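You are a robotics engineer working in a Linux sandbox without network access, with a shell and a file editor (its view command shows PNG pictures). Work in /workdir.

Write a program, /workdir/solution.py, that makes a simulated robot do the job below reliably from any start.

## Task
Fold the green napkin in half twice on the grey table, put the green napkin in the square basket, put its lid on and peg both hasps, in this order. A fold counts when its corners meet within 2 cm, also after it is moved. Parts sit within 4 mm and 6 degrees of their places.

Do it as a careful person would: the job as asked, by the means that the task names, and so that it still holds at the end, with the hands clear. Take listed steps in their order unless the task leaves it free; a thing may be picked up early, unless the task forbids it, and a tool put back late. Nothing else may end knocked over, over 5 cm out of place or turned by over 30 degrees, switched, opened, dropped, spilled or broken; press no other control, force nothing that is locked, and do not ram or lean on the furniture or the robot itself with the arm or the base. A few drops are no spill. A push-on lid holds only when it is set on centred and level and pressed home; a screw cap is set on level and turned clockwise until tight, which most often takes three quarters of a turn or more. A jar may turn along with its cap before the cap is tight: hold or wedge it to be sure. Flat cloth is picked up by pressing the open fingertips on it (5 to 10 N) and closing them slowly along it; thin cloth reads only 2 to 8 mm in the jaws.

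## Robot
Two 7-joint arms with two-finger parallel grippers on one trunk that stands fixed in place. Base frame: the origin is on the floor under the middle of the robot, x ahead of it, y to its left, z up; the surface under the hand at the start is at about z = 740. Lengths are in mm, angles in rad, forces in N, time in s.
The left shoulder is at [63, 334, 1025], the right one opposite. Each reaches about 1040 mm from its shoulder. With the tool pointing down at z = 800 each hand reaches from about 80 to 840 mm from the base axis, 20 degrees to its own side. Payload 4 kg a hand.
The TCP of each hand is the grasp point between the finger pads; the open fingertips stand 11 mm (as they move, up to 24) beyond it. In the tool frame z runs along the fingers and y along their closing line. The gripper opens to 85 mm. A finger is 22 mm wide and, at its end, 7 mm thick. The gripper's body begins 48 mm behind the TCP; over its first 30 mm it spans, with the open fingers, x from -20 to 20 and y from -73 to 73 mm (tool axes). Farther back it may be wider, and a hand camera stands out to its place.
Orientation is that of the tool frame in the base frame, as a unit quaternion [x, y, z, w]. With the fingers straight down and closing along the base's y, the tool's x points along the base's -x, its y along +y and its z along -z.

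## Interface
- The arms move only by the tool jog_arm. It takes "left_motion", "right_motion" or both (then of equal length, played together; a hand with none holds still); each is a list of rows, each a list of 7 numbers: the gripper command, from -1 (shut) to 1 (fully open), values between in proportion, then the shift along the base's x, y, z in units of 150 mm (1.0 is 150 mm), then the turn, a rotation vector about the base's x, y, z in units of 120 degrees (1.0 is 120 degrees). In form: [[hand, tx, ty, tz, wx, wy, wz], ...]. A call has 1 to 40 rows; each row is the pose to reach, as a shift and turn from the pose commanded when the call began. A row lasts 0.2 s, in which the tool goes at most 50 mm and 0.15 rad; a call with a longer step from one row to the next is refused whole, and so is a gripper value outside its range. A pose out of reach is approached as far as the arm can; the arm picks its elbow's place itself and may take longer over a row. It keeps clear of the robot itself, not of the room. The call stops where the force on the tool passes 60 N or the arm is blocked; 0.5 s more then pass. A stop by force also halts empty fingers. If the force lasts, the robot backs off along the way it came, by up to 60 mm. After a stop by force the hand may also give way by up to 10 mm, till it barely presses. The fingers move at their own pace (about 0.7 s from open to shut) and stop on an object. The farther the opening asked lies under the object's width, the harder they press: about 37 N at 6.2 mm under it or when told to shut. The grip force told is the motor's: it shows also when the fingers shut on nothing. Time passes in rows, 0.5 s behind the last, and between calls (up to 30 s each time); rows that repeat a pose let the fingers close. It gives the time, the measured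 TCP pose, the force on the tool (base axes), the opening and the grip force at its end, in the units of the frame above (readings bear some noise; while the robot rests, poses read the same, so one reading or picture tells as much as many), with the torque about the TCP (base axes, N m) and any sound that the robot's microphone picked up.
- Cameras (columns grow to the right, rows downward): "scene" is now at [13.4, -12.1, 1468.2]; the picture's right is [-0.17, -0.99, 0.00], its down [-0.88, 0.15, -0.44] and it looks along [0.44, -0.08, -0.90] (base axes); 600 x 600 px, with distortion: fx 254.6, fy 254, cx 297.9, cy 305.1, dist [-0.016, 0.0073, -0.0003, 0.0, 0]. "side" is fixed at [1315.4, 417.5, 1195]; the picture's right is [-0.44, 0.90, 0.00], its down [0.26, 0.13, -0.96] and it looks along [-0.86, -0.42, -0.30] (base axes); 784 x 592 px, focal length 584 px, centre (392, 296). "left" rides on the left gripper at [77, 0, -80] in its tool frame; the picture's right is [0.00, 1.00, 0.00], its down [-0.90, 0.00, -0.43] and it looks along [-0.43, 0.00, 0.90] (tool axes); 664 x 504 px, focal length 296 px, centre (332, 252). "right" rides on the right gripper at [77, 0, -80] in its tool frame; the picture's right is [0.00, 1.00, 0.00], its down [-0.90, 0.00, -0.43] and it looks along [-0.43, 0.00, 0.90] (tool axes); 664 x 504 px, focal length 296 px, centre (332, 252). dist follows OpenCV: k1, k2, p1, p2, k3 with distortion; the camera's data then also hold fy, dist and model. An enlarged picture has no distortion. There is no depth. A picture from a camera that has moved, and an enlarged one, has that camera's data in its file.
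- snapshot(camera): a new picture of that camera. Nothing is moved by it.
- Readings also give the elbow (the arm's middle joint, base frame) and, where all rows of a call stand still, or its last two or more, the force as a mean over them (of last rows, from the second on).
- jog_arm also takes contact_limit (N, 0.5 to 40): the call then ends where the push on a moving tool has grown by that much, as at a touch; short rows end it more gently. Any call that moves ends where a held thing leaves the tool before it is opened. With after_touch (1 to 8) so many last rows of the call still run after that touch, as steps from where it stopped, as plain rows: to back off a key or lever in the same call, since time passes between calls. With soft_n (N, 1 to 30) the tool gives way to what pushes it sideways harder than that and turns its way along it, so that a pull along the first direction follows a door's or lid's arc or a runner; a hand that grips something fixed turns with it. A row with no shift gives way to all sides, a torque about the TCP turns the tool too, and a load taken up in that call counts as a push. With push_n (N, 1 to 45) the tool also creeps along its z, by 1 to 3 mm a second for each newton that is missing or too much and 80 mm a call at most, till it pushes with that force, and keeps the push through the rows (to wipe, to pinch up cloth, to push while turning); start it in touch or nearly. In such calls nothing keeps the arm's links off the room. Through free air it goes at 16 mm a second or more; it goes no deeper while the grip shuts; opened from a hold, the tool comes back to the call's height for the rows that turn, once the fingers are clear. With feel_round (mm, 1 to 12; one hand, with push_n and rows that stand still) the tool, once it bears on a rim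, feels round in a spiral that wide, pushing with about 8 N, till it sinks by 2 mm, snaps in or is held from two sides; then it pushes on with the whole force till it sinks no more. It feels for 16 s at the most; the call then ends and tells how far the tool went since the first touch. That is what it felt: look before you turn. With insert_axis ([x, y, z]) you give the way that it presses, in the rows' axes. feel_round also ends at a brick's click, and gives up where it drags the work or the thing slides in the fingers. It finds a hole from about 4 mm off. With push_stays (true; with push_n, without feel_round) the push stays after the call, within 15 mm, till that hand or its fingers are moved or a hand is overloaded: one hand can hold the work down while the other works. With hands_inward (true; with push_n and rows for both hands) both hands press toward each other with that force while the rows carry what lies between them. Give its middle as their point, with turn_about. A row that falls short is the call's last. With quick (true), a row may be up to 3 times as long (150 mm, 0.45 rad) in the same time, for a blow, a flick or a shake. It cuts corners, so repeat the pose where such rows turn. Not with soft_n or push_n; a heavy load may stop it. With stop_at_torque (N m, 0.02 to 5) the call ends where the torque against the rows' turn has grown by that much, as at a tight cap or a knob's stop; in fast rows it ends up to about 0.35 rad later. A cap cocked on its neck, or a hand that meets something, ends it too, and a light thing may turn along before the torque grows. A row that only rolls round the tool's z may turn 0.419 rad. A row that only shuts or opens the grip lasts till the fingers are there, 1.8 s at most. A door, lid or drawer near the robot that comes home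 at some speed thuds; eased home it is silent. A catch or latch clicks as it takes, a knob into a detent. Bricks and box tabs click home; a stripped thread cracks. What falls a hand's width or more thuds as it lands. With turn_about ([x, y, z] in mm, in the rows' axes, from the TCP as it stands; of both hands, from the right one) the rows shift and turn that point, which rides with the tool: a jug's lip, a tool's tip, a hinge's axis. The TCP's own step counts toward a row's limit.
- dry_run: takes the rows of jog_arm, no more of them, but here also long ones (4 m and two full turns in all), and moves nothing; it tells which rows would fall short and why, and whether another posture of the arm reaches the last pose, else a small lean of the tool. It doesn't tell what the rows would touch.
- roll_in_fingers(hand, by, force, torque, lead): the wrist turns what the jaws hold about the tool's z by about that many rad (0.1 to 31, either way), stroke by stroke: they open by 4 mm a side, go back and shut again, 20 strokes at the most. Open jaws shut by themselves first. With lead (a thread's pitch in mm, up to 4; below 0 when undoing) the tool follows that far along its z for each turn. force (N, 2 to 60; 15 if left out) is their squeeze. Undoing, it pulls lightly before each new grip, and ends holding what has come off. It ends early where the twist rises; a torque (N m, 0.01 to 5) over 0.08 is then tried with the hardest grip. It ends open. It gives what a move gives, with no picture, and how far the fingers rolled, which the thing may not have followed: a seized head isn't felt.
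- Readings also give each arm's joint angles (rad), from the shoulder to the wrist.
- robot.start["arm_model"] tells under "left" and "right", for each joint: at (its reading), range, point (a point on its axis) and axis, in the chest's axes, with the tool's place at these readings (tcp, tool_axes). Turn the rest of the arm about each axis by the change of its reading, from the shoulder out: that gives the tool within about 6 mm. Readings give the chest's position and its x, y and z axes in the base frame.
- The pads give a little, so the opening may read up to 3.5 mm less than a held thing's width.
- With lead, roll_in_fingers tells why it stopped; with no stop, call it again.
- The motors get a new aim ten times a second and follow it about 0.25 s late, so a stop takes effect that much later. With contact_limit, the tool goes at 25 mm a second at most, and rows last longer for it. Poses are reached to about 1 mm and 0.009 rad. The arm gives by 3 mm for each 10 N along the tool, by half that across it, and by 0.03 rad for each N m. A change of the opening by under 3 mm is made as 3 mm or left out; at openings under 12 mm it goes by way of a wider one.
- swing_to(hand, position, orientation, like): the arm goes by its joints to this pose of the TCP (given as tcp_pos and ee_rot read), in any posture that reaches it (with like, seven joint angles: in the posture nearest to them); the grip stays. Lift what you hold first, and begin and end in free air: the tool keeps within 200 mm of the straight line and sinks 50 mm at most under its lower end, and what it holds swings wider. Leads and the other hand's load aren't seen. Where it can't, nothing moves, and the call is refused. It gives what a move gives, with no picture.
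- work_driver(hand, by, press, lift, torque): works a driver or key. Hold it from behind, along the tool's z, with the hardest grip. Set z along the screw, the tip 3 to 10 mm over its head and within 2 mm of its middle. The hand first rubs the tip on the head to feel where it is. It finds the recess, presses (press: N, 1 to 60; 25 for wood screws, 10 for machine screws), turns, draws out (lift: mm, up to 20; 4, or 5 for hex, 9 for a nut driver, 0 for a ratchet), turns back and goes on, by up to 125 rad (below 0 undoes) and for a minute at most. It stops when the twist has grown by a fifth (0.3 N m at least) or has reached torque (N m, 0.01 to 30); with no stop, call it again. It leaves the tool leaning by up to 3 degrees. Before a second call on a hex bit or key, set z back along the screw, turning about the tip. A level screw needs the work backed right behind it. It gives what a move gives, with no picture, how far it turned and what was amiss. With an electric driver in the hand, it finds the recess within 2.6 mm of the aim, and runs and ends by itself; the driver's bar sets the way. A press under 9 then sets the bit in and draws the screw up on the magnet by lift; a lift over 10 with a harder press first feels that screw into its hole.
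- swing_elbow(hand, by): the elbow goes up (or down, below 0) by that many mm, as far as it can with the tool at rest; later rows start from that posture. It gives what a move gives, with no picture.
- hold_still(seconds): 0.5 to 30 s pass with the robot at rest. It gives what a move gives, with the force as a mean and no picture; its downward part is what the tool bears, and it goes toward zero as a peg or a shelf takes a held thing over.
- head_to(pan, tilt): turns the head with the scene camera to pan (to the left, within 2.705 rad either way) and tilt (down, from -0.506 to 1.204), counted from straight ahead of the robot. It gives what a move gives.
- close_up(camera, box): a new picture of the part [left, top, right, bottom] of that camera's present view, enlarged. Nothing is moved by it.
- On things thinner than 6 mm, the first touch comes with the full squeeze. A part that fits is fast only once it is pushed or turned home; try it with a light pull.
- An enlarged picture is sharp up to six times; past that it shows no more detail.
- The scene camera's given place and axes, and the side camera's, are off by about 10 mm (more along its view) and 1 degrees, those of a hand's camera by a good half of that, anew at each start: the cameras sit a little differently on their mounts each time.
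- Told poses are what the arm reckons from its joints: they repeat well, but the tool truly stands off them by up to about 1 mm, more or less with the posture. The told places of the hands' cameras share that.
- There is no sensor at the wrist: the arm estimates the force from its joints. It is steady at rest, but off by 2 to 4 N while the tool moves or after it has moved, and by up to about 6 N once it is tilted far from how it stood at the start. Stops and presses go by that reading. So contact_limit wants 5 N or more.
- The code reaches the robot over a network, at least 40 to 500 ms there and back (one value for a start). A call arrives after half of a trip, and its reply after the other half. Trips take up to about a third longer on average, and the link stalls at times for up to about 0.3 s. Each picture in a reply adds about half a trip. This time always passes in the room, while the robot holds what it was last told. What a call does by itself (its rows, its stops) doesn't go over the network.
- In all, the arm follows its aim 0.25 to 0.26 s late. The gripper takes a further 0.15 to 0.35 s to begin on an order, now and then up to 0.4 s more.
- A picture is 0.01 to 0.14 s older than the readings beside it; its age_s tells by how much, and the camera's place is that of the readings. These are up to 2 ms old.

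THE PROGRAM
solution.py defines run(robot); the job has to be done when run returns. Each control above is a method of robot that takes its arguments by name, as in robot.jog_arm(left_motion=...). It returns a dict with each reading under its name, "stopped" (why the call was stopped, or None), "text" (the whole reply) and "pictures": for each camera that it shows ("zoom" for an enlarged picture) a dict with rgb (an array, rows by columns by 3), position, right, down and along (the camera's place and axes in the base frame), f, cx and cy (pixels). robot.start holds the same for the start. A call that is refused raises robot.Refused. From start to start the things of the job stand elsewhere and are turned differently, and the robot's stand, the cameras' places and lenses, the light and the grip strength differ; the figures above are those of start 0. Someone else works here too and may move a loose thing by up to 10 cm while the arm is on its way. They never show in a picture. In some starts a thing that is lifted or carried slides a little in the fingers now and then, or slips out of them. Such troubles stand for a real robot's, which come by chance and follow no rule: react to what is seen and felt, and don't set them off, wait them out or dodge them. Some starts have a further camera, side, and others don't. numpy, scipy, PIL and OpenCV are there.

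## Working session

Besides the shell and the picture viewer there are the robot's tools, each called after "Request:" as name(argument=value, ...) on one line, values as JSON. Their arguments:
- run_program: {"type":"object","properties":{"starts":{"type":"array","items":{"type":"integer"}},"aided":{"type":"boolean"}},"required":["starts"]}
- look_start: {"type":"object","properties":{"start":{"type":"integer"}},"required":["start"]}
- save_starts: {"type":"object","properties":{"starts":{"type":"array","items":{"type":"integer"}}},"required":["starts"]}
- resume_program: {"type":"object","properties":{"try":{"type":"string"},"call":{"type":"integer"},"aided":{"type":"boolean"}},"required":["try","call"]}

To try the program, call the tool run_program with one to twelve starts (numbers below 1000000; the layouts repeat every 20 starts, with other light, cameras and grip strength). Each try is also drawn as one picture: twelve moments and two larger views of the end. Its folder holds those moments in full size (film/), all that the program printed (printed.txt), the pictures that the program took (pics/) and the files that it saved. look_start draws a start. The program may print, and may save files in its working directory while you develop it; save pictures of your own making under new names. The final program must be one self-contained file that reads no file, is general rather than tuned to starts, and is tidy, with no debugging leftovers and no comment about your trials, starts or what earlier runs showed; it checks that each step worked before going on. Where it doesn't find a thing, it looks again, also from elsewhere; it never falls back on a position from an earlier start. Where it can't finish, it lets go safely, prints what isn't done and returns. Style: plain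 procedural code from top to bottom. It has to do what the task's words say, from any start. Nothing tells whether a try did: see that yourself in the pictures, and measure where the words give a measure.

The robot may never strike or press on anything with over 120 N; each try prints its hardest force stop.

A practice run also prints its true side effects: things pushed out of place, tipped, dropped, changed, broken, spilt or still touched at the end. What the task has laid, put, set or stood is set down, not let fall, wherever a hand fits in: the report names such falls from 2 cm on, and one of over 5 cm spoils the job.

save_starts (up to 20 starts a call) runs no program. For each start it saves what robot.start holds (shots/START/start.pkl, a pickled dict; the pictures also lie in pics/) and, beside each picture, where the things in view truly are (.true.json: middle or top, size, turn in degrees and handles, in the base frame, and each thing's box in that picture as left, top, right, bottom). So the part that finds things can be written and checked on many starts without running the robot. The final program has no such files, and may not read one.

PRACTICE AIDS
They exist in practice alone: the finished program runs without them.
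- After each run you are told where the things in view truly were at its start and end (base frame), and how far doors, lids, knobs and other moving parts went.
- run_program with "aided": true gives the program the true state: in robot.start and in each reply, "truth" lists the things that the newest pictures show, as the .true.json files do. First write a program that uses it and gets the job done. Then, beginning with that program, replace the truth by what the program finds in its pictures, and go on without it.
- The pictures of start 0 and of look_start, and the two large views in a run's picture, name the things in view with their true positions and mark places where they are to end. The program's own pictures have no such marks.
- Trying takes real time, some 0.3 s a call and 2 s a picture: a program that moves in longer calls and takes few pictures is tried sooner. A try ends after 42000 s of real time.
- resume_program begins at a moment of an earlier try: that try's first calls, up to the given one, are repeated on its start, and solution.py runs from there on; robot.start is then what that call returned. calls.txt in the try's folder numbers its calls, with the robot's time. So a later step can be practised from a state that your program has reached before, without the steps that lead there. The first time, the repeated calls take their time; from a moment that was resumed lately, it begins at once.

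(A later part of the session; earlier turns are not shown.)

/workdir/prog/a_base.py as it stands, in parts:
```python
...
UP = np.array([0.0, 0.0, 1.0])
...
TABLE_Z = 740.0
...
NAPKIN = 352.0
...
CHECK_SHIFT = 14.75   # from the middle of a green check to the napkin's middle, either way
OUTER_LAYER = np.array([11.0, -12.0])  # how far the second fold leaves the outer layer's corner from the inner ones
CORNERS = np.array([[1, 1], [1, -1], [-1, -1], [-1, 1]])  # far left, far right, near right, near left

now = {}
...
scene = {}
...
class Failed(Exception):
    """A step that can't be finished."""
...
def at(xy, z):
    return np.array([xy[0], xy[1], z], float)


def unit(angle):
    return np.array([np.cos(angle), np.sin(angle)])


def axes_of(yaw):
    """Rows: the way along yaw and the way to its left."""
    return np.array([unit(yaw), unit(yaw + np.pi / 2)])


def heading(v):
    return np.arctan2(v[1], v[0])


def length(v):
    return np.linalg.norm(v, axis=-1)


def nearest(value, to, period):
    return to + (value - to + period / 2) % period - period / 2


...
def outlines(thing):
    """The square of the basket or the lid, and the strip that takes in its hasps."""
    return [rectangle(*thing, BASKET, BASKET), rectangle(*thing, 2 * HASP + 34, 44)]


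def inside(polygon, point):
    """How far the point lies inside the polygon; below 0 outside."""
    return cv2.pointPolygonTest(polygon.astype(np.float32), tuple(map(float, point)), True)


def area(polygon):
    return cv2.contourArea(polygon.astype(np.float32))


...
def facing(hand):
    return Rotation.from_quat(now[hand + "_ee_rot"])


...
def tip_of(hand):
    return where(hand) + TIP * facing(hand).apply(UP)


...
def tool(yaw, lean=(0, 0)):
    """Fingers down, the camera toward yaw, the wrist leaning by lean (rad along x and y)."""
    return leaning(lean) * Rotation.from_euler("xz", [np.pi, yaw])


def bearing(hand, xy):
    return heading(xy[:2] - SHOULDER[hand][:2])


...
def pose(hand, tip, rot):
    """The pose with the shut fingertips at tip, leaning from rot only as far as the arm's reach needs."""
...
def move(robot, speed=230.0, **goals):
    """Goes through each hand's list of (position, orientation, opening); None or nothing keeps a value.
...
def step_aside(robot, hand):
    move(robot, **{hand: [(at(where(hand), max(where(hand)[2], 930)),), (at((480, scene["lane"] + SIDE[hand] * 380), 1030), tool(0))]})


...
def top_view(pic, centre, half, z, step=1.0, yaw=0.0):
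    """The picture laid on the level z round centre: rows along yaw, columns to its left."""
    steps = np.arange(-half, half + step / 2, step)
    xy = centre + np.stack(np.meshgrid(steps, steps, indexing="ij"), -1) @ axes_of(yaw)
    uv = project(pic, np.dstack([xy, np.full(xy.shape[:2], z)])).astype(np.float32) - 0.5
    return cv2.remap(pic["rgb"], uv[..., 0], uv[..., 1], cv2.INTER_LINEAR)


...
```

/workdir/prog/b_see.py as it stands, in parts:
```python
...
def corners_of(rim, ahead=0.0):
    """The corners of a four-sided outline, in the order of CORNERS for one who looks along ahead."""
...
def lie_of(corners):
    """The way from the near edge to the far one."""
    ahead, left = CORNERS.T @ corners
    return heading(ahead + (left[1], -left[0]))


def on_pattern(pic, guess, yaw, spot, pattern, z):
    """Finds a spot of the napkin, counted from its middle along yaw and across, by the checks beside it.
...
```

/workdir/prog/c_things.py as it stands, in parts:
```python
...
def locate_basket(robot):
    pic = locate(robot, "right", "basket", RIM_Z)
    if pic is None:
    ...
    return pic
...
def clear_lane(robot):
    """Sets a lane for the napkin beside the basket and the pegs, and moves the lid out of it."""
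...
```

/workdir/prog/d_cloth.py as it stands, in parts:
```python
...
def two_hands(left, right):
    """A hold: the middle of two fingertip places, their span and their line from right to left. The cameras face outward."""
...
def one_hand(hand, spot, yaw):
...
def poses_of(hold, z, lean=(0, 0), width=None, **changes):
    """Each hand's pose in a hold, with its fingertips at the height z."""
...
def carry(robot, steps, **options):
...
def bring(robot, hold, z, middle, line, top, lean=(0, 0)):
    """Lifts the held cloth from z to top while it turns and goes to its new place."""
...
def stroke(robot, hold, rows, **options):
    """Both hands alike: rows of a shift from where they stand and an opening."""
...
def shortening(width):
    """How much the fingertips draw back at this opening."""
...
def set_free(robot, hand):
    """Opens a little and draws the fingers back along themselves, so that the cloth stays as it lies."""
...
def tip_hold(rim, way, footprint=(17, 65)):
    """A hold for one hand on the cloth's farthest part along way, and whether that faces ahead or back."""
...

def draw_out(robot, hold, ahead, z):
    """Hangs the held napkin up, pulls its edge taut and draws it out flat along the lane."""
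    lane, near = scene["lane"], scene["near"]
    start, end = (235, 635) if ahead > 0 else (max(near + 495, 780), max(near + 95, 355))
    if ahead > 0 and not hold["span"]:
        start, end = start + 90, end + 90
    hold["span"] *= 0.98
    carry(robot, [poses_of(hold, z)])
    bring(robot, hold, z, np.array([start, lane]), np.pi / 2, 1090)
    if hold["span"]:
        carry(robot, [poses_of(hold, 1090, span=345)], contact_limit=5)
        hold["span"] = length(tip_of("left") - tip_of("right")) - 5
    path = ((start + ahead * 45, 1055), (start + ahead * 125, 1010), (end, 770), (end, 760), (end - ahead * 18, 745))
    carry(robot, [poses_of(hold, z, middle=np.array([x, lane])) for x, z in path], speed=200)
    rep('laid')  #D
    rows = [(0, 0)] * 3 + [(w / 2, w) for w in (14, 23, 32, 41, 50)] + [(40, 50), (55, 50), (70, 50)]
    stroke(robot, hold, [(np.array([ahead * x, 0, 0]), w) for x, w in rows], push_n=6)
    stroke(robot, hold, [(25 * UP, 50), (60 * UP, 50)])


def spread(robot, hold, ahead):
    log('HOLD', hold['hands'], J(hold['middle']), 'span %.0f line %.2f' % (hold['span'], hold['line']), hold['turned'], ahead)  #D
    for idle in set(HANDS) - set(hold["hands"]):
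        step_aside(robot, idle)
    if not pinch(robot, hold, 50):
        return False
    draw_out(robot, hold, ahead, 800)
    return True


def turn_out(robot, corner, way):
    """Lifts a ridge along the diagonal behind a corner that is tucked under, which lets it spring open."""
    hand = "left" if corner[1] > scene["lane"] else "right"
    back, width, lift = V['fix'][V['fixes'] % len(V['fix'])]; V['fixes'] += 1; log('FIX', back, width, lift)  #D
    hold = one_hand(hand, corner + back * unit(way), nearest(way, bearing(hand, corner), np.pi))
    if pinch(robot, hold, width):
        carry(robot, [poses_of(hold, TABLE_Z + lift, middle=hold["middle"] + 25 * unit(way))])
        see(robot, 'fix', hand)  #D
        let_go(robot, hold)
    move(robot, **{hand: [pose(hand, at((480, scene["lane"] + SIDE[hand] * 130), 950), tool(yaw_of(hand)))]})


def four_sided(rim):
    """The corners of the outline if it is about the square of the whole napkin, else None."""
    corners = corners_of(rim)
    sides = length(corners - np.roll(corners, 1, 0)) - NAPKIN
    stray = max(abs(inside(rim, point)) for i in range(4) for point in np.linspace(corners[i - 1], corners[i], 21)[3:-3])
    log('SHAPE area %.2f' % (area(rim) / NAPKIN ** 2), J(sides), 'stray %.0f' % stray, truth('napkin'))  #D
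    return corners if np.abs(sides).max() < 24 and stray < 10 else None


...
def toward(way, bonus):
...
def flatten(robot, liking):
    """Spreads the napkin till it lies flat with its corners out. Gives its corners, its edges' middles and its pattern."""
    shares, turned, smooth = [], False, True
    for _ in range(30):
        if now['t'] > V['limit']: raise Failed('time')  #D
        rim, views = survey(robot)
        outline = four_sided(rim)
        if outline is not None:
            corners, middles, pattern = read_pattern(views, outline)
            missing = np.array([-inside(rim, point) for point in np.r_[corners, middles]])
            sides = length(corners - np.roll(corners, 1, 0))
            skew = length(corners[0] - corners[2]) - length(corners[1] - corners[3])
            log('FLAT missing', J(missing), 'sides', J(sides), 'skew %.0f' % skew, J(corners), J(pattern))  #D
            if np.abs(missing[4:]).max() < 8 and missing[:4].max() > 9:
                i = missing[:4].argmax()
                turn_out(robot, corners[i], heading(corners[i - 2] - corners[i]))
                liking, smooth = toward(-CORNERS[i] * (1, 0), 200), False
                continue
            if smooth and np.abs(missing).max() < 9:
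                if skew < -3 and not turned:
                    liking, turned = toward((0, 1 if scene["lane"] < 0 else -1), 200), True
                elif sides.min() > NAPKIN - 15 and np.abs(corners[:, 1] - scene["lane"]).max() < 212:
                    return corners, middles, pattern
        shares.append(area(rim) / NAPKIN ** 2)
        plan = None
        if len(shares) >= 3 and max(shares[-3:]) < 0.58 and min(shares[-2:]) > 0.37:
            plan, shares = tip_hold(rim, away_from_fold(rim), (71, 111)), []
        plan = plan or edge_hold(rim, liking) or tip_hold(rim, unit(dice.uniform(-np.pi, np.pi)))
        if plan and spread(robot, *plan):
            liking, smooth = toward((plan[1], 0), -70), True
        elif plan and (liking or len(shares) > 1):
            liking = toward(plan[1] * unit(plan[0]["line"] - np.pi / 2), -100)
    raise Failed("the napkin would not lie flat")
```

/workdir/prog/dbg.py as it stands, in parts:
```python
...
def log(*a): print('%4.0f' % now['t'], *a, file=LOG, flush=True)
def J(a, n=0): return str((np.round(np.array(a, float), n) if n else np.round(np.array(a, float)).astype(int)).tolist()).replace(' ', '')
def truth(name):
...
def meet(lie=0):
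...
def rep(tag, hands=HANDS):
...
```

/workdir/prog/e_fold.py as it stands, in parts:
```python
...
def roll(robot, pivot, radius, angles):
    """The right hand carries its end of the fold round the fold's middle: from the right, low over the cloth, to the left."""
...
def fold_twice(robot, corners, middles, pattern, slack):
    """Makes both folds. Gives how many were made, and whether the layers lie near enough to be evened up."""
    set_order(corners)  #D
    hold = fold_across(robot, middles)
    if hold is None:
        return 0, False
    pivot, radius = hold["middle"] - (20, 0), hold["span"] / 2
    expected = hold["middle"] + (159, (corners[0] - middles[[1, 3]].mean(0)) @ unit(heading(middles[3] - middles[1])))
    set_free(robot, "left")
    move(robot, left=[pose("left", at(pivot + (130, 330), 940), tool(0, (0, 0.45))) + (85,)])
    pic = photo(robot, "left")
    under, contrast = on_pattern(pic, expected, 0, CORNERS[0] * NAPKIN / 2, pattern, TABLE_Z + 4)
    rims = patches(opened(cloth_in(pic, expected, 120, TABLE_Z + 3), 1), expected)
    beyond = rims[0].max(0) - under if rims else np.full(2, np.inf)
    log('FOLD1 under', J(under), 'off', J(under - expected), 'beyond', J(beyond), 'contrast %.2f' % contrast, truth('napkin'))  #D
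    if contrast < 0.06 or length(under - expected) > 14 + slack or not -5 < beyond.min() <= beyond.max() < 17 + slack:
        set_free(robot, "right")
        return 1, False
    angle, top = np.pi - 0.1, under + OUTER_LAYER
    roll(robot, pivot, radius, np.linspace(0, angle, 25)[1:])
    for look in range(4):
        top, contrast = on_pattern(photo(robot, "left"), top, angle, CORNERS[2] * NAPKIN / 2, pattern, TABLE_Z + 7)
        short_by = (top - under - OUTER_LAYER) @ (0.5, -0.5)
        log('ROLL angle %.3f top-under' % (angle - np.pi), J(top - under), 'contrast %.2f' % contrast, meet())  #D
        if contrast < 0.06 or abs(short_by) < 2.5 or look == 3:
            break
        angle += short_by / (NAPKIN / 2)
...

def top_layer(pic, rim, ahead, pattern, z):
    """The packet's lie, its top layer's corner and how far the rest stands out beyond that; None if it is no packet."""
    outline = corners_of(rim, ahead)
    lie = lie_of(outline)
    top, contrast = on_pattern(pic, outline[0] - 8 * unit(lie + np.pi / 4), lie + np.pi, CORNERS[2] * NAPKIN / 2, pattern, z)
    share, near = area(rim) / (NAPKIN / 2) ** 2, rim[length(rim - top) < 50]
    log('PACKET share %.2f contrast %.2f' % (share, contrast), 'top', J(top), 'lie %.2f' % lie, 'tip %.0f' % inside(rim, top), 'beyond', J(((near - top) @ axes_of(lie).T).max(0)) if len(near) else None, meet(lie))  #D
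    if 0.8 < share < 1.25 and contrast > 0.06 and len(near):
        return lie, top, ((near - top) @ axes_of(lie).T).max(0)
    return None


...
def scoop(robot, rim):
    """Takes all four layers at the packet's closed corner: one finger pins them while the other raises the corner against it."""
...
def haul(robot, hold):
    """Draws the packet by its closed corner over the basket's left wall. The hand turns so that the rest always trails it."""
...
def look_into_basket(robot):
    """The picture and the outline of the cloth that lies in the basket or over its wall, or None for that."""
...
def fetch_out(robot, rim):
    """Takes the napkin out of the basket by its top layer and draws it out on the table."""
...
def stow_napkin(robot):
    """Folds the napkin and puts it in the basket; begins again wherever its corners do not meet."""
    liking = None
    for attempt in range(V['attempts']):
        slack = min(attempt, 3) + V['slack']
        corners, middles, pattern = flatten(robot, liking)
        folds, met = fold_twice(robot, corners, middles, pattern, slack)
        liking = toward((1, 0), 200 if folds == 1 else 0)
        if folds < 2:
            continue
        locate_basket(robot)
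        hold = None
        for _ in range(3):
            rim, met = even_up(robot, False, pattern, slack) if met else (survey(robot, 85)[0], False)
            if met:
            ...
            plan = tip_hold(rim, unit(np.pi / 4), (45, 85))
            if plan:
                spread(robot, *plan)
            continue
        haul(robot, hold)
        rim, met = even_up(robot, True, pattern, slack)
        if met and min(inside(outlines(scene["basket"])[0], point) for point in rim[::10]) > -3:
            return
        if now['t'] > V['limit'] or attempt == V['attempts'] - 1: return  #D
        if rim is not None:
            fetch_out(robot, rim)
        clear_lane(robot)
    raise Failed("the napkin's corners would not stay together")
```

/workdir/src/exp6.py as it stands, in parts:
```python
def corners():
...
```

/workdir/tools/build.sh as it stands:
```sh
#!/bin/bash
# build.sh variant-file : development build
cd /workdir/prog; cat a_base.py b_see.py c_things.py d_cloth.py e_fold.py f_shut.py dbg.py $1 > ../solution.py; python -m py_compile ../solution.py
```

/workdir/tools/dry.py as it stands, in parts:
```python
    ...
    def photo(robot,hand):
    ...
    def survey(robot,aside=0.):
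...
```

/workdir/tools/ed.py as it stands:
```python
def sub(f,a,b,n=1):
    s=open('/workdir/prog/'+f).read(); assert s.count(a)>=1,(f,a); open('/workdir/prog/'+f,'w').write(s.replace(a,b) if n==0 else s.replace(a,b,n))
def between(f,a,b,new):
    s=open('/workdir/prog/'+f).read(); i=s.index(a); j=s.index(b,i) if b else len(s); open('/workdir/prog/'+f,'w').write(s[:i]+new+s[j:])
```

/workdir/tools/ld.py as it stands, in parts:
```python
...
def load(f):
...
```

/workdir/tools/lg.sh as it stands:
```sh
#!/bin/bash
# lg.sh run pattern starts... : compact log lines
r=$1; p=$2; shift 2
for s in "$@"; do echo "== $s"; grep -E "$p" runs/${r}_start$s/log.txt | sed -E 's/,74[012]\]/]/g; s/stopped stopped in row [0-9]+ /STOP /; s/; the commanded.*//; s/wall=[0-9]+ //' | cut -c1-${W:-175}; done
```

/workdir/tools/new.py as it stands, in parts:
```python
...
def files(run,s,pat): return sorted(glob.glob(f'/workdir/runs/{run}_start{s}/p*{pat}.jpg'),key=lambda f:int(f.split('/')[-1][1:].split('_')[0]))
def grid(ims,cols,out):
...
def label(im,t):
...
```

```bash
cd /workdir; ls src; ex(){ python - "$@" <<'E'
import sys,glob,re
s=open(sorted(glob.glob(f'runs/{sys.argv[1]}_start*'))[0]+'/solution.py').read()
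for n in sys.argv[2:]:
    m=list(re.finditer(r'^def %s\(.*?(?=^def |\Z)'%n,s,re.M|re.S))
    if m: print('#',sys.argv[1]); print(m[-1][0].rstrip()[:2600])
E
}; ex 029 bite; ex 030 scoop stow; ex 032 stow; W=150 tools/lg.sh 046 "Tshut|Tgate|PACKET|SCOOP" 44 49 8 12 29 | cut -c1-200 | grep -v "^$" | head -60
```

```text
cals.py
chain.py
chain2.py
chain3.py
cloth.py
cloth2.py
cloth3.py
cloth4.py
cloth5.py
dbg.py
exp1.py
exp10.py
exp11.py
exp12.py
exp13.py
exp14.py
exp15.py
exp16.py
exp17.py
exp18.py
exp19.py
exp2.py
exp20.py
exp21.py
exp22.py
exp23.py
exp24.py
exp25.py
exp26.py
exp3.py
exp4.py
exp5.py
exp6.py
exp7.py
exp8.py
exp9.py
lib0.py
lib1.py
lib2.py
lib3.py
# 029
def bite(robot, hand, edge, inward, depth):
    """One hand pins the cloth with one finger and sweeps its edge up against that with the other."""
    hold = dict(middle=edge + (depth - 8) / 2 * inward, span=0, line=heading(-SIDE[hand] * inward), inward=(), hands=(hand,), across=True, splay=0)
    pinch(robot, hold, depth + 8, True, inward, -0.06 * inward)
    carry(robot, [pair(hold, 748, -0.06 * inward), pair(hold, 750, -0.4 * inward)])
    return hold["middle"]
# 030
def scoop(robot, hold, inward, depth, lean):
    """With the wrists leaning outward, the outer fingers run in under the edge and raise it against the inner ones."""
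    def rows(width):
        tilt = lean or np.arcsin(min(0.55, 7 / max(width, 1)))
        shorter = 57.15 - np.sqrt(57.15 ** 2 - (width / 2 - 5) ** 2)
        z = TABLE_Z + (width / 2 + 7) * np.sin(tilt) - shorter * np.cos(tilt)
        return pair(hold, z, -tilt * inward, middle=hold["middle"] + (depth - width / 2 * np.cos(tilt) + shorter * np.sin(tilt)) * inward)
    widest = depth + 14
    first = rows(widest)
    if carry(robot, [{h: (first[h][0] + z * UP, first[h][1], widest) for h in HANDS} for z in (70, 4)])["stopped"]:
        return False
    widths = np.r_[[widest] * 4, np.linspace(widest, 8, int((widest - 8) / 4) + 1), 4, 0, 0, 0]
    play(robot, {h: [(rows(max(w, 4))[h][0] - first[h][0] + where(h), rows(max(w, 4))[h][1], ahead) for w, ahead in zip(widths, np.r_[widths[1:], 0])] for h in HANDS}, regardless=True, push_n=8)
    hold["middle"] = hold["middle"] + (depth - 2) * inward
    if max(map(gap, HANDS)) > 9:
        note(robot.hold_still(seconds=1))
    rep('SCOOP')
    return min(map(gap, HANDS)) > 1.3
CALS = {0: {'left': [-4.785, 4.59, -11.7, 0.003, -0.006, -0.009], 'right': [-1.911, 0.941, 6.498, 0.007, -0.007, 0.003]}, 1: {'left': [-2.71, 2.856, 2.133, -0.006, 0.001, 0.003], 'right': [-3.46, 0.278, 3.853, 0.013, 0.004, 0.006]}, 3: {'left': [-2.508, 0.875, 2.577, -0.005, 0.002, 0.019], 'right': [-8.225, 4.051, -2.004, 0.009, -0.007, -0.012]}, 4: {'left': [5.557, -1.567, -0.463, 0.008, 0.003, -0.003], 'right': [-0.376, -1.854, -10.646, 0.001, -0.004, -0.003]}, 6: {'left': [4.329, -5.438, 11.701, -0.011, -0.003, 0.004], 'right': [0.654, 4.426, -14.651, 0.001, 0.009, 0.003]}, 8: {'left': [-4.49, 6.887, 19.732, 0.013, -0.004, 0.009], 'right': [-3.328, -1.73, 2.212, -0.004, -0.006, 0.004]}, 9: {'left': [-3.087, -5.059, -0.305, 0.001, -0.001, 0.002], 'right':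 [1.922, -0.793, 1.289, 0.005, 0.013, -0.003]}, 10: {'left': [-2.679, 2.155, 9.544, 0.002, -0.001, -0.004], 'right': [-6.405, 0.246, -0.044, -0.0, -0.0, -0.007]}, 12: {'left': [-3.939, -8.045, -5.858, 0.007, 0.002, -0.011], 'right': [-1.899, 3.842, -10.052, 0.006, -0.006, -0.005]}, 13: {'left': [0.51, -2.145, -4.681, -0.003, -0.0, 0.004], 'right': [-1.792, -4.846, 7.743, -0.003, 0.007, -0.005]}, 16: {'left': [-1.898, -11.938, 9.071, -0.0, 0.004, -0.016], 'right': [0.441, -2.078, 3.048, -0.001, 0.003, -0.002]}, 19: {'left': [0.06, -2.086, 6.43, 0.003, 0.001, -0.0], 'right': [-0.777, -2.546, -2.357, 0.006, 0.004, -0.009]}}
V =
== 44
 171 PACKET share 1.01 contrast 0.11 top [682,267] lie -0.02 tip -3 beyond [7,6] MEET 19/19 D[677,270,743] CBA [-4,3,0] [0,1,1] [11,-8,4]
 183 SCOOP l [540.2,405.7,1021.3] F[0,1,-1] w49.6 g0 q7 0.4 | r [541.3,134.4,766.1] F[-2,-4,9] w3.6 g20 q7 -1.6
 183 ## Tshut p29 49.6/3.6 T [[685,261,746],[676,271,744],[672,273,743],[676,270,743]] top30
 190 ## Tgate p30 49.6/3.6 T [[674,141,746],[660,143,744],[656,142,743],[661,143,743]] top57
 199 PACKET share 0.98 contrast 0.12 top [642,-213] lie -0.05 tip 3 beyond [10,4] MEET 13/13 D[654,-213,748] CBA [-6,5,0] [-12,5,0] [-8,1,2]
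== 49
 184 PACKET share 1.02 contrast 0.12 top [681,231] lie 0.06 tip -4 beyond [7,10] MEET 21/21 D[672,237] CBA [1,3,5] [4,-6,3] [16,-11,5]
 197 SCOOP l [539.4,363.7,1022.0] F[1,-2,0] w50.0 g0 q7 0.4 | r [546.0,89.0,766.0] F[-2,-2,8] w4.8 g7 q7 -1.5
 197 ## Tshut p30 50.0/4.8 T [[685,224,745],[674,229,744],[672,238,747],[671,235]] top26
 203 ## Tgate p31 50.0/4.4 T [[624,146,745],[613,143,744],[605,149,746],[606,146]] top53
 213 PACKET share 0.99 contrast 0.13 top [640,-216] lie 0.11 tip 3 beyond [5,8] MEET 9/7 D[646,-212,746] CBA [-5,5,6] [-6,1,6] [-3,-3,6]
== 8
 218 PACKET share 1.03 contrast 0.12 top [686,200] lie 0.01 tip -3 beyond [6,8] MEET 16/16 D[677,203] CBA [0,1,0] [3,-3,3] [13,-8,3]
 235 SCOOP l [538.9,337.9,1020.8] F[-1,0,2] w50.4 g0 q7 0.3 | r [543.1,63.7,765.9] F[-3,-2,10] w2.8 g38 q7 -1.5
 235 ## Tshut p32 50.4/2.8 T [[686,193,744],[679,199,744],[675,203],[676,202]] top22
 241 ## Tgate p33 50.4/2.8 T [[617,89,744],[607,89,744],[602,90],[603,90]] top49
 251 PACKET share 1.00 contrast 0.13 top [568,-255] lie -0.03 tip 2 beyond [12,5] MEET 13/13 D[582,-253,746] CBA [-10,0,2] [-13,3,2] [-12,-1,4]
 261 PACKET share 1.01 contrast 0.13 top [573,-256] lie -0.05 tip 2 beyond [12,5] MEET 13/13 D[587,-254,746] CBA [-10,-1,1] [-13,2,2] [-12,-2,3]
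 272 PACKET share 1.00 contrast 0.13 top [579,-258] lie -0.09 tip 3 beyond [13,5] MEET 13/12 D[593,-256,746] CBA [-9,-1,1] [-12,2,2] [-11,-2,3]
 282 PACKET share 1.00 contrast 0.13 top [586,-260] lie -0.11 tip 3 beyond [12,6] MEET 13/13 D[600,-258,746] CBA [-9,-1,1] [-13,2,2] [-12,-2,3]
== 12
 244 PACKET share 1.01 contrast 0.12 top [680,321] lie 0.00 tip -4 beyond [4,4] MEET 11/11 D[677,323] CBA [-4,1,2] [-1,-3,3] [5,-6,3]
 256 SCOOP l [540.3,458.5,1021.6] F[0,0,2] w50.3 g0 q7 0.4 | r [538.9,184.0,765.9] F[-1,-2,8] w3.0 g36 q7 -1.6
 256 ## Tshut p36 50.3/3.0 T [[678,315,745],[674,319,744],[671,323,743],[676,322]] top33
 265 ## Tgate p37 50.3/3.0 T [[756,194,744],[751,195,744],[747,197,743],[751,199]] top47
 275 PACKET share 1.01 contrast 0.13 top [684,-143] lie -0.10 tip 2 beyond [18,4] MEET 21/21 D[702,-145,754] CBA [-11,3,-3] [-21,5,-3] [-20,2,-1]
 285 PACKET share 1.02 contrast 0.13 top [696,-146] lie -0.12 tip 1 beyond [19,5] MEET 20/20 D[713,-147,753] CBA [-10,2,-2] [-20,5,-3] [-20,2,-1]
 296 PACKET share 1.01 contrast 0.13 top [709,-149] lie -0.17 tip 2 beyond [19,5] MEET 22/22 D[727,-151,753] CBA [-12,2,-2] [-21,5,-3] [-21,2,-1]
 307 PACKET share 1.01 contrast 0.13 top [722,-153] lie -0.20 tip 1 beyond [20,5] MEET 22/22 D[740,-154,747] CBA [-10,1,0] [-21,4,2] [-20,0,4]
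== 29
 279 PACKET share 1.01 contrast 0.12 top [682,227] lie 0.02 tip -3 beyond [7,13] MEET 20/20 D[674,230] CBA [0,-3,1] [2,7,2] [15,-8,2]
 288 PACKET share 1.01 contrast 0.12 top [681,233] lie 0.04 tip -3 beyond [7,12] MEET 18/18 D[674,235] CBA [0,-3,1] [2,6,2] [14,-8,2]
 298 PACKET share 1.01 contrast 0.12 top [682,237] lie 0.04 tip -2 beyond [7,12] MEET 17/17 D[675,239] CBA [0,-3,1] [2,7,2] [13,-7,2]
 308 PACKET share 1.01 contrast 0.12 top [682,242] lie 0.06 tip -2 beyond [6,12] MEET 17/17 D[675,243] CBA [0,-3,1] [2,7,2] [14,-6,2]
 320 SCOOP l [539.3,361.8,1021.6] F[0,0,-1] w50.5 g0 q7 0.4 | r [549.9,103.2,766.9] F[-2,-4,8] w3.2 g24 q7 -1.5
 320 ## Tshut p44 50.5/3.2 T [[672,242],[686,237,743],[673,248,743],[672,239]] top24
 326 ## Tgate p45 50.5/2.9 T [[605,134],[618,139,743],[602,139,743],[607,132]] top49
 335 PACKET share 1.02 contrast 0.13 top [653,-225] lie 0.02 tip 1 beyond [16,8] MEET 22/21 D[666,-227,746] CBA [-1,0,1] [-19,10,3] [-14,5,3]
 343 PACKET share 1.00 contrast 0.13 top [662,-223] lie 0.02 tip 1 beyond [16,8] MEET 22/21 D[675,-225,746] CBA [-1,0,0] [-19,10,3] [-13,5,3]
 351 PACKET share 1.00 contrast 0.13 top [670,-222] lie 0.01 tip 1 beyond [17,8] MEET 22/22 D[684,-225,746] CBA [-1,1,1] [-18,12,3] [-13,5,4]
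 360 PACKET share 0.98 contrast 0.13 top [681,-221] lie -0.01 tip 1 beyond [10,9] MEET 20/16 D[684,-224,746] CBA [0,1,2] [-12,11,12] [-4,5,16]
```

```bash
cd /workdir; cat > /tmp/v.py <<'E'
exec(open('/workdir/tools/new.py').read())
ims=[[],[]]
for s in (44,49,8,12,29):
    fs=files('046',s,'')
    i=[k for k,f in enumerate(fs) if 'Tshut' in f][0]
    before=[f for f in fs[:i] if 'left_survey' in f]
    # first packet survey
    cand=[]
    for f in before[::-1]:
        p,st=load(f); T=[t for t in st.get('truth',[]) if t['name']=='green napkin']
        if T and np.ptp(np.array(T[0]['own_corners'])[:,:2],axis=0).max()<60: cand.append((p,st,T[0]))
        else: break
    p,st,T=cand[-1]; c=np.mean(T['own_corners'],0)[:2]-85
    ims[0].append(label(top_view(p,c,125,750,0.625)[::-1,::-1],'%d top%d'%(s,T['top_z']-740)))
    f=[f for f in fs[i:] if 'look_down' in f][0]; p,st=load(f); T=[t for t in st['truth'] if t['name']=='green napkin'][0]
    ims[1].append(label(top_view(p,st['scene']['basket'][0] if 'scene' in st else np.mean(T['own_corners'],0)[:2]-80,125,755,0.625)[::-1,::-1],'%d top%d'%(s,T['top_z']-745)))
grid(ims[0]+ims[1],5,'v/a.jpg')
E
python /tmp/v.py; cat tools/ld.py
```

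```text
import pickle,cv2,numpy as np,glob,sys
sys.path.insert(0,'/workdir/tools')
from mont import mont
def load(f):
    f=glob.glob(f)[0] if '*' in f else f
    f=f.rsplit('.',1)[0]
    pic,now,*rest=pickle.load(open(f+'.pkl','rb'))
    if rest: now['scene']=rest[0]
    pic['rgb']=cv2.imread(f+'.jpg')[...,::-1].copy()
    return pic,now
def tr(now,name='green napkin'):
    for t in now.get('truth',[]):
        if t['name']==name: return t
```

View /workdir/v/a.jpg

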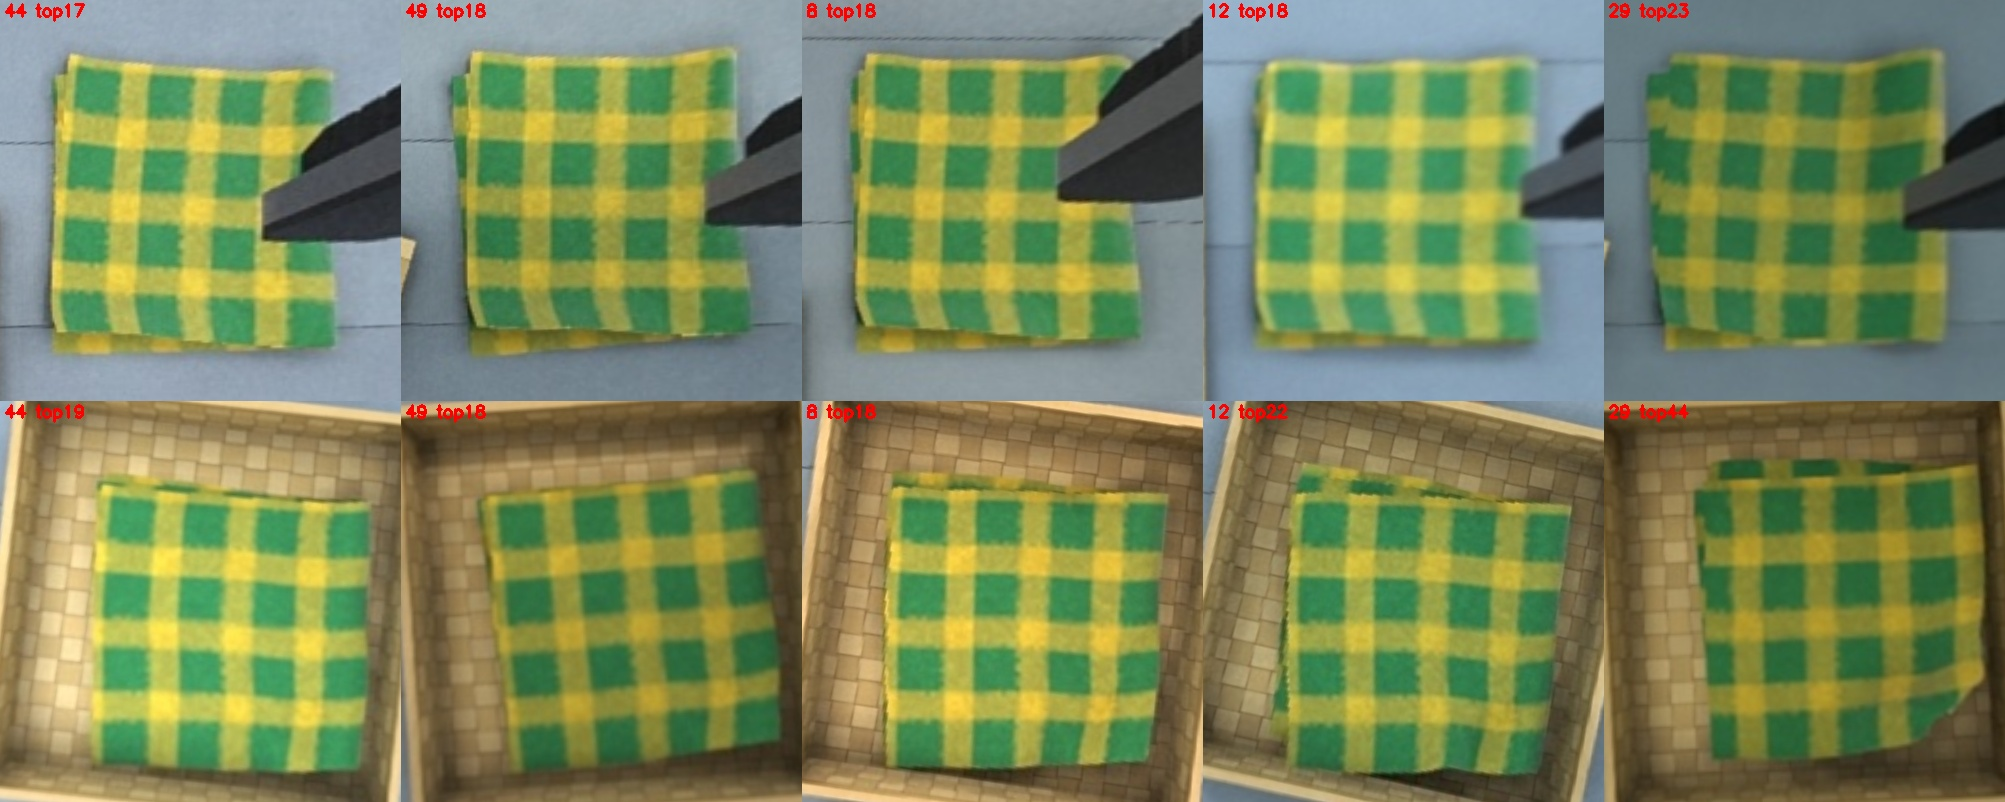

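```bash
cd /workdir; cat > /tmp/e.py <<'E'
exec(open('/workdir/tools/ed.py').read())
between('d_cloth.py','def draw_out','def spread','''def draw_out(robot, hold, ahead, z):
    """Hangs the held napkin up, pulls its edge taut and draws it out flat along the lane.

    Drawn ahead by two hands, it first hangs down before the table, whose edge strips curled corners open.
    """
    lane, near = scene["lane"], scene["near"]
    start, end = (325, 725) if ahead > 0 else (max(near + 495, 780), max(near + 95, 355))
    path = [(start + ahead * 45, 1055), (start + ahead * 125, 1010)]
    if ahead > 0 and hold["span"]:
        start, end = np.clip(near - 70, 150, 235), max(near + 280, 635)
        path = [(start, 970), (start + 65, 915), (start + 165, 835), (start + 265, 780)]
    hold["span"] *= 0.98
    carry(robot, [poses_of(hold, z)])
    bring(robot, hold, z, np.array([start, lane]), np.pi / 2, 1090)
    if hold["span"]:
        carry(robot, [poses_of(hold, 1090, span=345)], contact_limit=5)
        hold["span"] = length(tip_of("left") - tip_of("right")) - 5
    path += [(end, 770), (end, 760), (end - ahead * 18, 745)]
    carry(robot, [poses_of(hold, z, middle=np.array([x, lane])) for x, z in path], speed=200)
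    rep('laid')  #D
    rows = [(0, 0)] * 3 + [(w / 2, w) for w in (14, 23, 32, 41, 50)] + [(40, 50), (55, 50), (70, 50)]
    stroke(robot, hold, [(np.array([ahead * x, 0, 0]), w) for x, w in rows], push_n=6)
    stroke(robot, hold, [(25 * UP, 50), (60 * UP, 50)])


''')
between('d_cloth.py','def turn_out','def four_sided','''def press(robot, hold, width, slant, thickness):
    """Brings the fingertips down on the cloth at a slant and presses, which sets a fold or takes a curl out."""
    path = ((45, 1), (15, 1), (2, 0))
    if not carry(robot, [poses_of(hold, TABLE_Z + thickness + z - shortening(max(width, 4)), width=width, middle=hold["middle"] - s * slant) for z, s in path]):
        stroke(robot, hold, [(0 * UP, width)] * 4, push_n=9)
    rep('PRESS', hold['hands'])  #D
    stroke(robot, hold, [(20 * UP, width), (45 * UP, width)])


''')
sub('d_cloth.py','shares, turned, smooth = [], False, True','shares, turned, curled = [], False, False')
between('d_cloth.py','            if np.abs(missing[4:]).max() < 8 and','        shares.append','''            if np.abs(missing[4:]).max() < 8 and missing[:4].max() > 9:
                far, side = CORNERS[missing[:4].argmax()]
                liking, curled = toward((0, side) if far > 0 else (1, 0), 200), True
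            elif np.abs(missing).max() < 9:
                if curled:
                    inward = (corners.mean(0) - corners) * 0.05
                    press(robot, two_hands(corners[3] + inward[3], corners[2] + inward[2]), 0, np.zeros(2), 2)
                    curled = False
                    continue
                if skew < -3 and not turned:
                    liking, turned = toward((0, 1 if scene["lane"] < 0 else -1), 200), True
                elif sides.min() > NAPKIN - 15 and np.abs(corners[:, 1] - scene["lane"]).max() < 212:
                    return corners, middles, pattern
''')
sub('d_cloth.py','liking, smooth = toward((plan[1], 0), -70), True','liking = toward((plan[1], 0), -70)')
between('e_fold.py','    angle, top = np.pi - 0.1','def top_layer','''    roll(robot, pivot, radius, np.linspace(0, np.pi + V['over'], 25)[1:])
    set_free(robot, "right")
    move(robot, right=[pose("right", at(tip_of("right") - (0, 70, 0), 900), facing("right"))])
    return 2


def set_creases(robot, rim):
    """Presses the packet's two folded edges flat, so that its layers keep their places when it is moved."""
    outline = corners_of(rim)
    step_aside(robot, "left")
    for end, share in V['iron']:
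        along = heading(outline[end] - outline[2])
        out = unit(along + np.pi / 2 * np.sign(end - 2))
        spot = outline[2] + share * (outline[end] - outline[2]) - 7 * out
        press(robot, one_hand("right", spot, nearest(heading(out), bearing("right", spot), np.pi)), 38, 11 * out, 8)
        if 'truth' in robot.start: photo(robot, 'right'); log('IRON', end, share, meet(), truth('napkin')[-6:])  #D


''')
sub('e_fold.py','''    """Makes both folds. Gives how many were made, and whether the layers lie near enough to be evened up."""''','''    """Makes both folds, the second only if the corners meet after the first. Gives how many were made."""''')
sub('e_fold.py','return 0, False','return 0')
sub('e_fold.py','return 1, False','return 1')
between('e_fold.py','def top_layer','def scoop','''def corners_meet(pic, rim, ahead, pattern, level, slack):
    """Whether the outline is that of the folded packet, with no layer standing out far beyond the top one's corner."""
    outline = corners_of(rim, ahead)
    lie = lie_of(outline)
    top, contrast = on_pattern(pic, outline[0] - 8 * unit(lie + np.pi / 4), lie + np.pi, CORNERS[2] * NAPKIN / 2, pattern, level + 7)
    share, near = area(rim) / (NAPKIN / 2) ** 2, rim[length(rim - top) < 50]
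    log('PACKET share %.2f contrast %.2f' % (share, contrast), 'top', J(top), 'lie %.2f' % lie, 'tip %.0f' % inside(rim, top), 'beyond', J(((near - top) @ axes_of(lie).T).max(0)) if len(near) else None, meet(lie))  #D
    if not 0.8 < share < 1.25 or contrast < 0.06 or inside(rim, top) < -8 - slack:
        return False
    return length(((near - top) @ axes_of(lie).T).max(0)) < 18 + slack


''')
between('e_fold.py','        folds, met = fold_twice',None,'''        folds = fold_twice(robot, corners, middles, pattern, slack)
        liking = toward((1, 0), 200 if folds == 1 else 0)
        if folds < 2:
            continue
        locate_basket(robot)
        hold = None
        for look in range(4):
            rim, views = survey(robot, 85)
            if not corners_meet(views["left"], rim, 0, pattern, TABLE_Z, slack + 10 * (look == 0)):
                break
            if look == 0:
                set_creases(robot, rim)
                continue
            move(robot, left=[pose("left", at((540, scene["lane"] + 300), 1000), tool(0, (0, 0.5)))])
            hold = scoop(robot, rim)
            if hold:
                break
        if not hold:
            plan = tip_hold(rim, unit(np.pi / 4), (45, 85))
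            if now['t'] > V['limit'] or attempt == V['attempts'] - 1: return  #D
            if plan:
                spread(robot, *plan)
            continue
        haul(robot, hold)
        pic, rim = look_into_basket(robot)
        if rim is not None:
            walls, yaw = outlines(scene["basket"])[0], nearest(scene["basket"][1], 0, np.pi / 2)
            if corners_meet(pic, rim, yaw, pattern, TABLE_Z + 5, slack) and min(inside(walls, point) for point in rim[::10]) > -3:
                return
            if now['t'] > V['limit'] or attempt == V['attempts'] - 1: return  #D
            fetch_out(robot, rim)
        clear_lane(robot)
    raise Failed("the napkin's corners would not stay together")
''')
sub('a_base.py',"OUTER_LAYER = np.array([11.0, -12.0])  # how far the second fold leaves the outer layer's corner from the inner ones\n",'')
E
cp -r prog prog_046; python /tmp/e.py
cat > prog/v_b.py <<'E'

STARTS = [4, 24, 64, 9, 49, 69, 10, 30, 0, 15, 8, 12]
def variant(k):
    i = STARTS.index(k) if k in STARTS else 0
    iron = [((3, 0.78), (3, 0.3), (1, 0.3), (1, 0.78)), ((1, 0.3), (1, 0.78), (3, 0.78), (3, 0.3)), ((1, 0.3), (1, 0.78))][i % 3]
    return dict(iron=iron, limit=340, run=290, lean0=0.0, lean1=0.45, tilt=(0.2, 0.3)[i % 2], attempts=2, slack=2, nolid=True, over=(-0.1, -0.05)[i // 6],
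                path=((44, 180, 812), (44, 130, 820), (44, 80, 820), (44, 20, 810), (32, -35, 795), (-8, -62, 775), (-62, -72, 753)))
E
sed -i "s/if now\['t'\] > V\['limit'\] or attempt == V\['attempts'\] - 1: return  #D/if now['t'] > V['limit'] or attempt == V['attempts'] - 1 or V.get('once'): return  #D/" prog/e_fold.py; sed -i 's/nolid=True,/nolid=True, once=True,/' prog/v_b.py
tools/build.sh v_b.py; cat tools/dry.py | head -70
```

```text
"""Dry run with stubbed perception: finds plain errors and poses out of reach."""
import sys,os,json,traceback; sys.path.insert(0,'/workdir/tools')
import numpy as np, fake
os.makedirs('/tmp/dry',exist_ok=True); os.chdir('/tmp/dry')
src=open('/workdir/solution.py').read()
for k in (map(int,sys.argv[1:]) if len(sys.argv)>1 else range(20)):
    G={}; exec(compile(src,'solution.py','exec'),G); g=type('o',(),G)
    T=json.load(open(f'/workdir/shots/{k}/pics/000_scene.true.json'))['things']
    th=lambda n:[t for t in T if t['name']==n]
    W=dict(lid=(np.array(th('plaited lid')[0]['centre'][:2]),np.radians(th('plaited lid')[0]['yaw']+90)),basket=(np.array(th('plaited basket')[0]['centre'][:2]),np.radians(th('plaited basket')[0]['yaw']+90)),pegs=[np.array(t['centre'][:2]) for t in th('basket peg')],stage='flat')
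    r=fake.Fake(k); r.start.pop('truth',None)
    def photo(robot,hand):
        rot=G['facing'](hand); return dict(rgb=np.zeros((504,664,3),np.uint8),position=G['where'](hand)+rot.apply([77,0,-80]),right=rot.apply([0,1,0]),down=rot.apply([-.9,0,-.43]),along=rot.apply([-.43,0,.9]),f=296,cx=332,cy=252,white=np.ones(3))
    G['photo']=photo
    def find_plaited(robot,hand,top):
        G['look_down'](robot,hand,np.array([540,G['SIDE'][hand]*260]),1090); return W['lid' if hand=='left' else 'basket'][0]
    G['find_plaited']=find_plaited; G['mount_error']=lambda *a:np.zeros(6)
    G['plaited_in']=lambda pic,guess,top:((lambda t:(t[0],G['nearest'](t[1],0,np.pi)))(W['basket' if top==800 else 'lid']),238,1)
    G['knob_in']=lambda pic,guess,z:W['lid'][0]
    G['pegs_in']=lambda pic,c,half,z:[(p,np.array([5,0])) for p in W['pegs'] if np.abs(p-c).max()<half]
    cl=G['carry_lid']
    def carry_lid(robot,hand,xy,yaw,top):
        W['g']=25; W['z']=781; W['z2']=top+29; d=cl(robot,hand,xy,yaw,top); W['lid']=G['scene']['lid']; W['g']=2.4; W['z']=None; return d
    G['carry_lid']=carry_lid
    tp=G['take_peg']
    def take_peg(robot,head,rot,lying):
        W['g']=22; W['z']=None; W['i']=np.argmin([np.linalg.norm(p-head[:2]) for p in W['pegs']]); return tp(robot,head,rot,lying)
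    G['take_peg']=take_peg
    cp=G['carry_peg']
    def carry_peg(robot,goal,rot,offset): W['pegs'][W['i']]=goal[:2]; return cp(robot,goal,rot,offset)
    G['carry_peg']=carry_peg
    ja=r.jog_arm
    def jog(**kw):
        o=ja(**kw)
        for h in ('left','right'):
            r.st[h+'_gripper_width']=max(r.st[h+'_gripper_width'],W.get('g',2.4))
            if 'contact_limit' in kw and W.get('z') and h+'_motion' in kw:
                r.st[h+'_tcp_pos'][2]=W['z'] if kw[h+'_motion'][0][0]>-.9 else W['z2']
        return r.out()
    r.jog_arm=jog
    sq=lambda c,yaw,s:np.concatenate([np.linspace(a,b,200) for a,b in zip(G['rectangle'](c,yaw,s,s),np.roll(G['rectangle'](c,yaw,s,s),1,0))])
    N=[0]
    def survey(robot,aside=0.):
        c=np.array([480,G['scene']['lane']+aside]); G['move'](robot,**{h:[G['pose'](h,G['at'](c+(0,G['SIDE'][h]*130),1026),G['tool'](G['SIDE'][h]*np.pi/2))+(50,)] for h in G['HANDS']})
        v={h:photo(robot,h) for h in G['HANDS']}; N[0]+=1; lane=G['scene']['lane']
        if aside: return sq(np.array([W['fold']+70,lane+88]),0,178),v
        if N[0]<3: return sq(np.array([480,lane]),0.3*N[0],300),v
        return sq(np.array([480,lane]),0.02,352),v
    G['survey']=survey
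    G['on_pattern']=lambda pic,guess,*a:(np.array(guess,float),0.1)
    fa=G['fold_across']
    def fold_across(robot,m):
        h=fa(robot,m); W['fold']=h['middle'][0]; return h
    G['fold_across']=fold_across
    def cloth_in(pic,c,half,z):
        m=np.zeros((2*half+1,)*2,bool)
        if half==120: m[:124,:124]=1
        else: m[half-88:half+88,half-88:half+88]=1
        return m
    G['cloth_in']=cloth_in
    rp=G['read_pattern']; E=[0]
    def read_pattern(v,c):
        a,b,p=rp(v,c); E[0]+=1
        if E[0]<=6: i=E[0]%4; a=a.copy(); a[i]+=10*G['CORNERS'][i]
        return a,b,p
    G['read_pattern']=read_pattern
    bg=G['begin']
    def begin(robot): bg(robot); G['V']['limit']=9999
    G['begin']=begin
    try: G['run'](r)
```

```bash
cd /workdir; sed -n '70,100p' tools/dry.py; python tools/dry.py 2>&1 | cut -c1-200 | tail -60
```

```text
    try: G['run'](r)
    except Exception: traceback.print_exc()
    G['LOG'].close(); L=open('log.txt').read()
    seen=set(); bad=[b for b in r.bad if (b[0],b[1]) not in seen and not seen.add((b[0],b[1]))]
    print(k,'t=%.0f'%r.st['t'],'done',L.count('DONE'),'lane %.0f'%G['scene']['lane'],bad)
0 t=341 done 1 lane 23 []
1 t=346 done 1 lane 74 []
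2 t=349 done 1 lane 9 []
3 t=346 done 1 lane 69 []
4 t=349 done 1 lane 95 []
5 t=348 done 1 lane -28 []
6 t=347 done 1 lane 31 []
7 t=350 done 1 lane 3 []
8 t=349 done 1 lane 25 []
9 t=336 done 1 lane 52 []
10 t=349 done 1 lane 29 []
11 t=350 done 1 lane 116 []
12 t=333 done 1 lane 149 []
13 t=349 done 1 lane 60 []
14 t=348 done 1 lane 76 []
15 t=350 done 1 lane 110 []
16 t=348 done 1 lane 135 [('left', 84.0, [303.0, 306.0, 769.0], 250, np.float64(-1.45)), ('left', 112.6, [303.0, 306.0, 769.0], 250, np.float64(-1.45)), ('left', 188.0, [303.0, 306.0, 769.0], 250, np.
17 t=351 done 1 lane 98 [('right', 50.4, [150.0, -37.0, 1114.0], 500, np.float64(-2.85)), ('right', 54.1, [150.0, -76.0, 1114.0], 479, np.float64(-2.81)), ('right', 55.0, [150.0, -75.0, 1084.0], 455, 
18 t=349 done 1 lane 77 []
19 t=348 done 1 lane -98 []
```

```bash
cd /workdir; sed -i 's/10, 30, 0, 15/10, 17, 0, 15/' prog/v_b.py; tools/build.sh v_b.py
```

```text
(no output)
```

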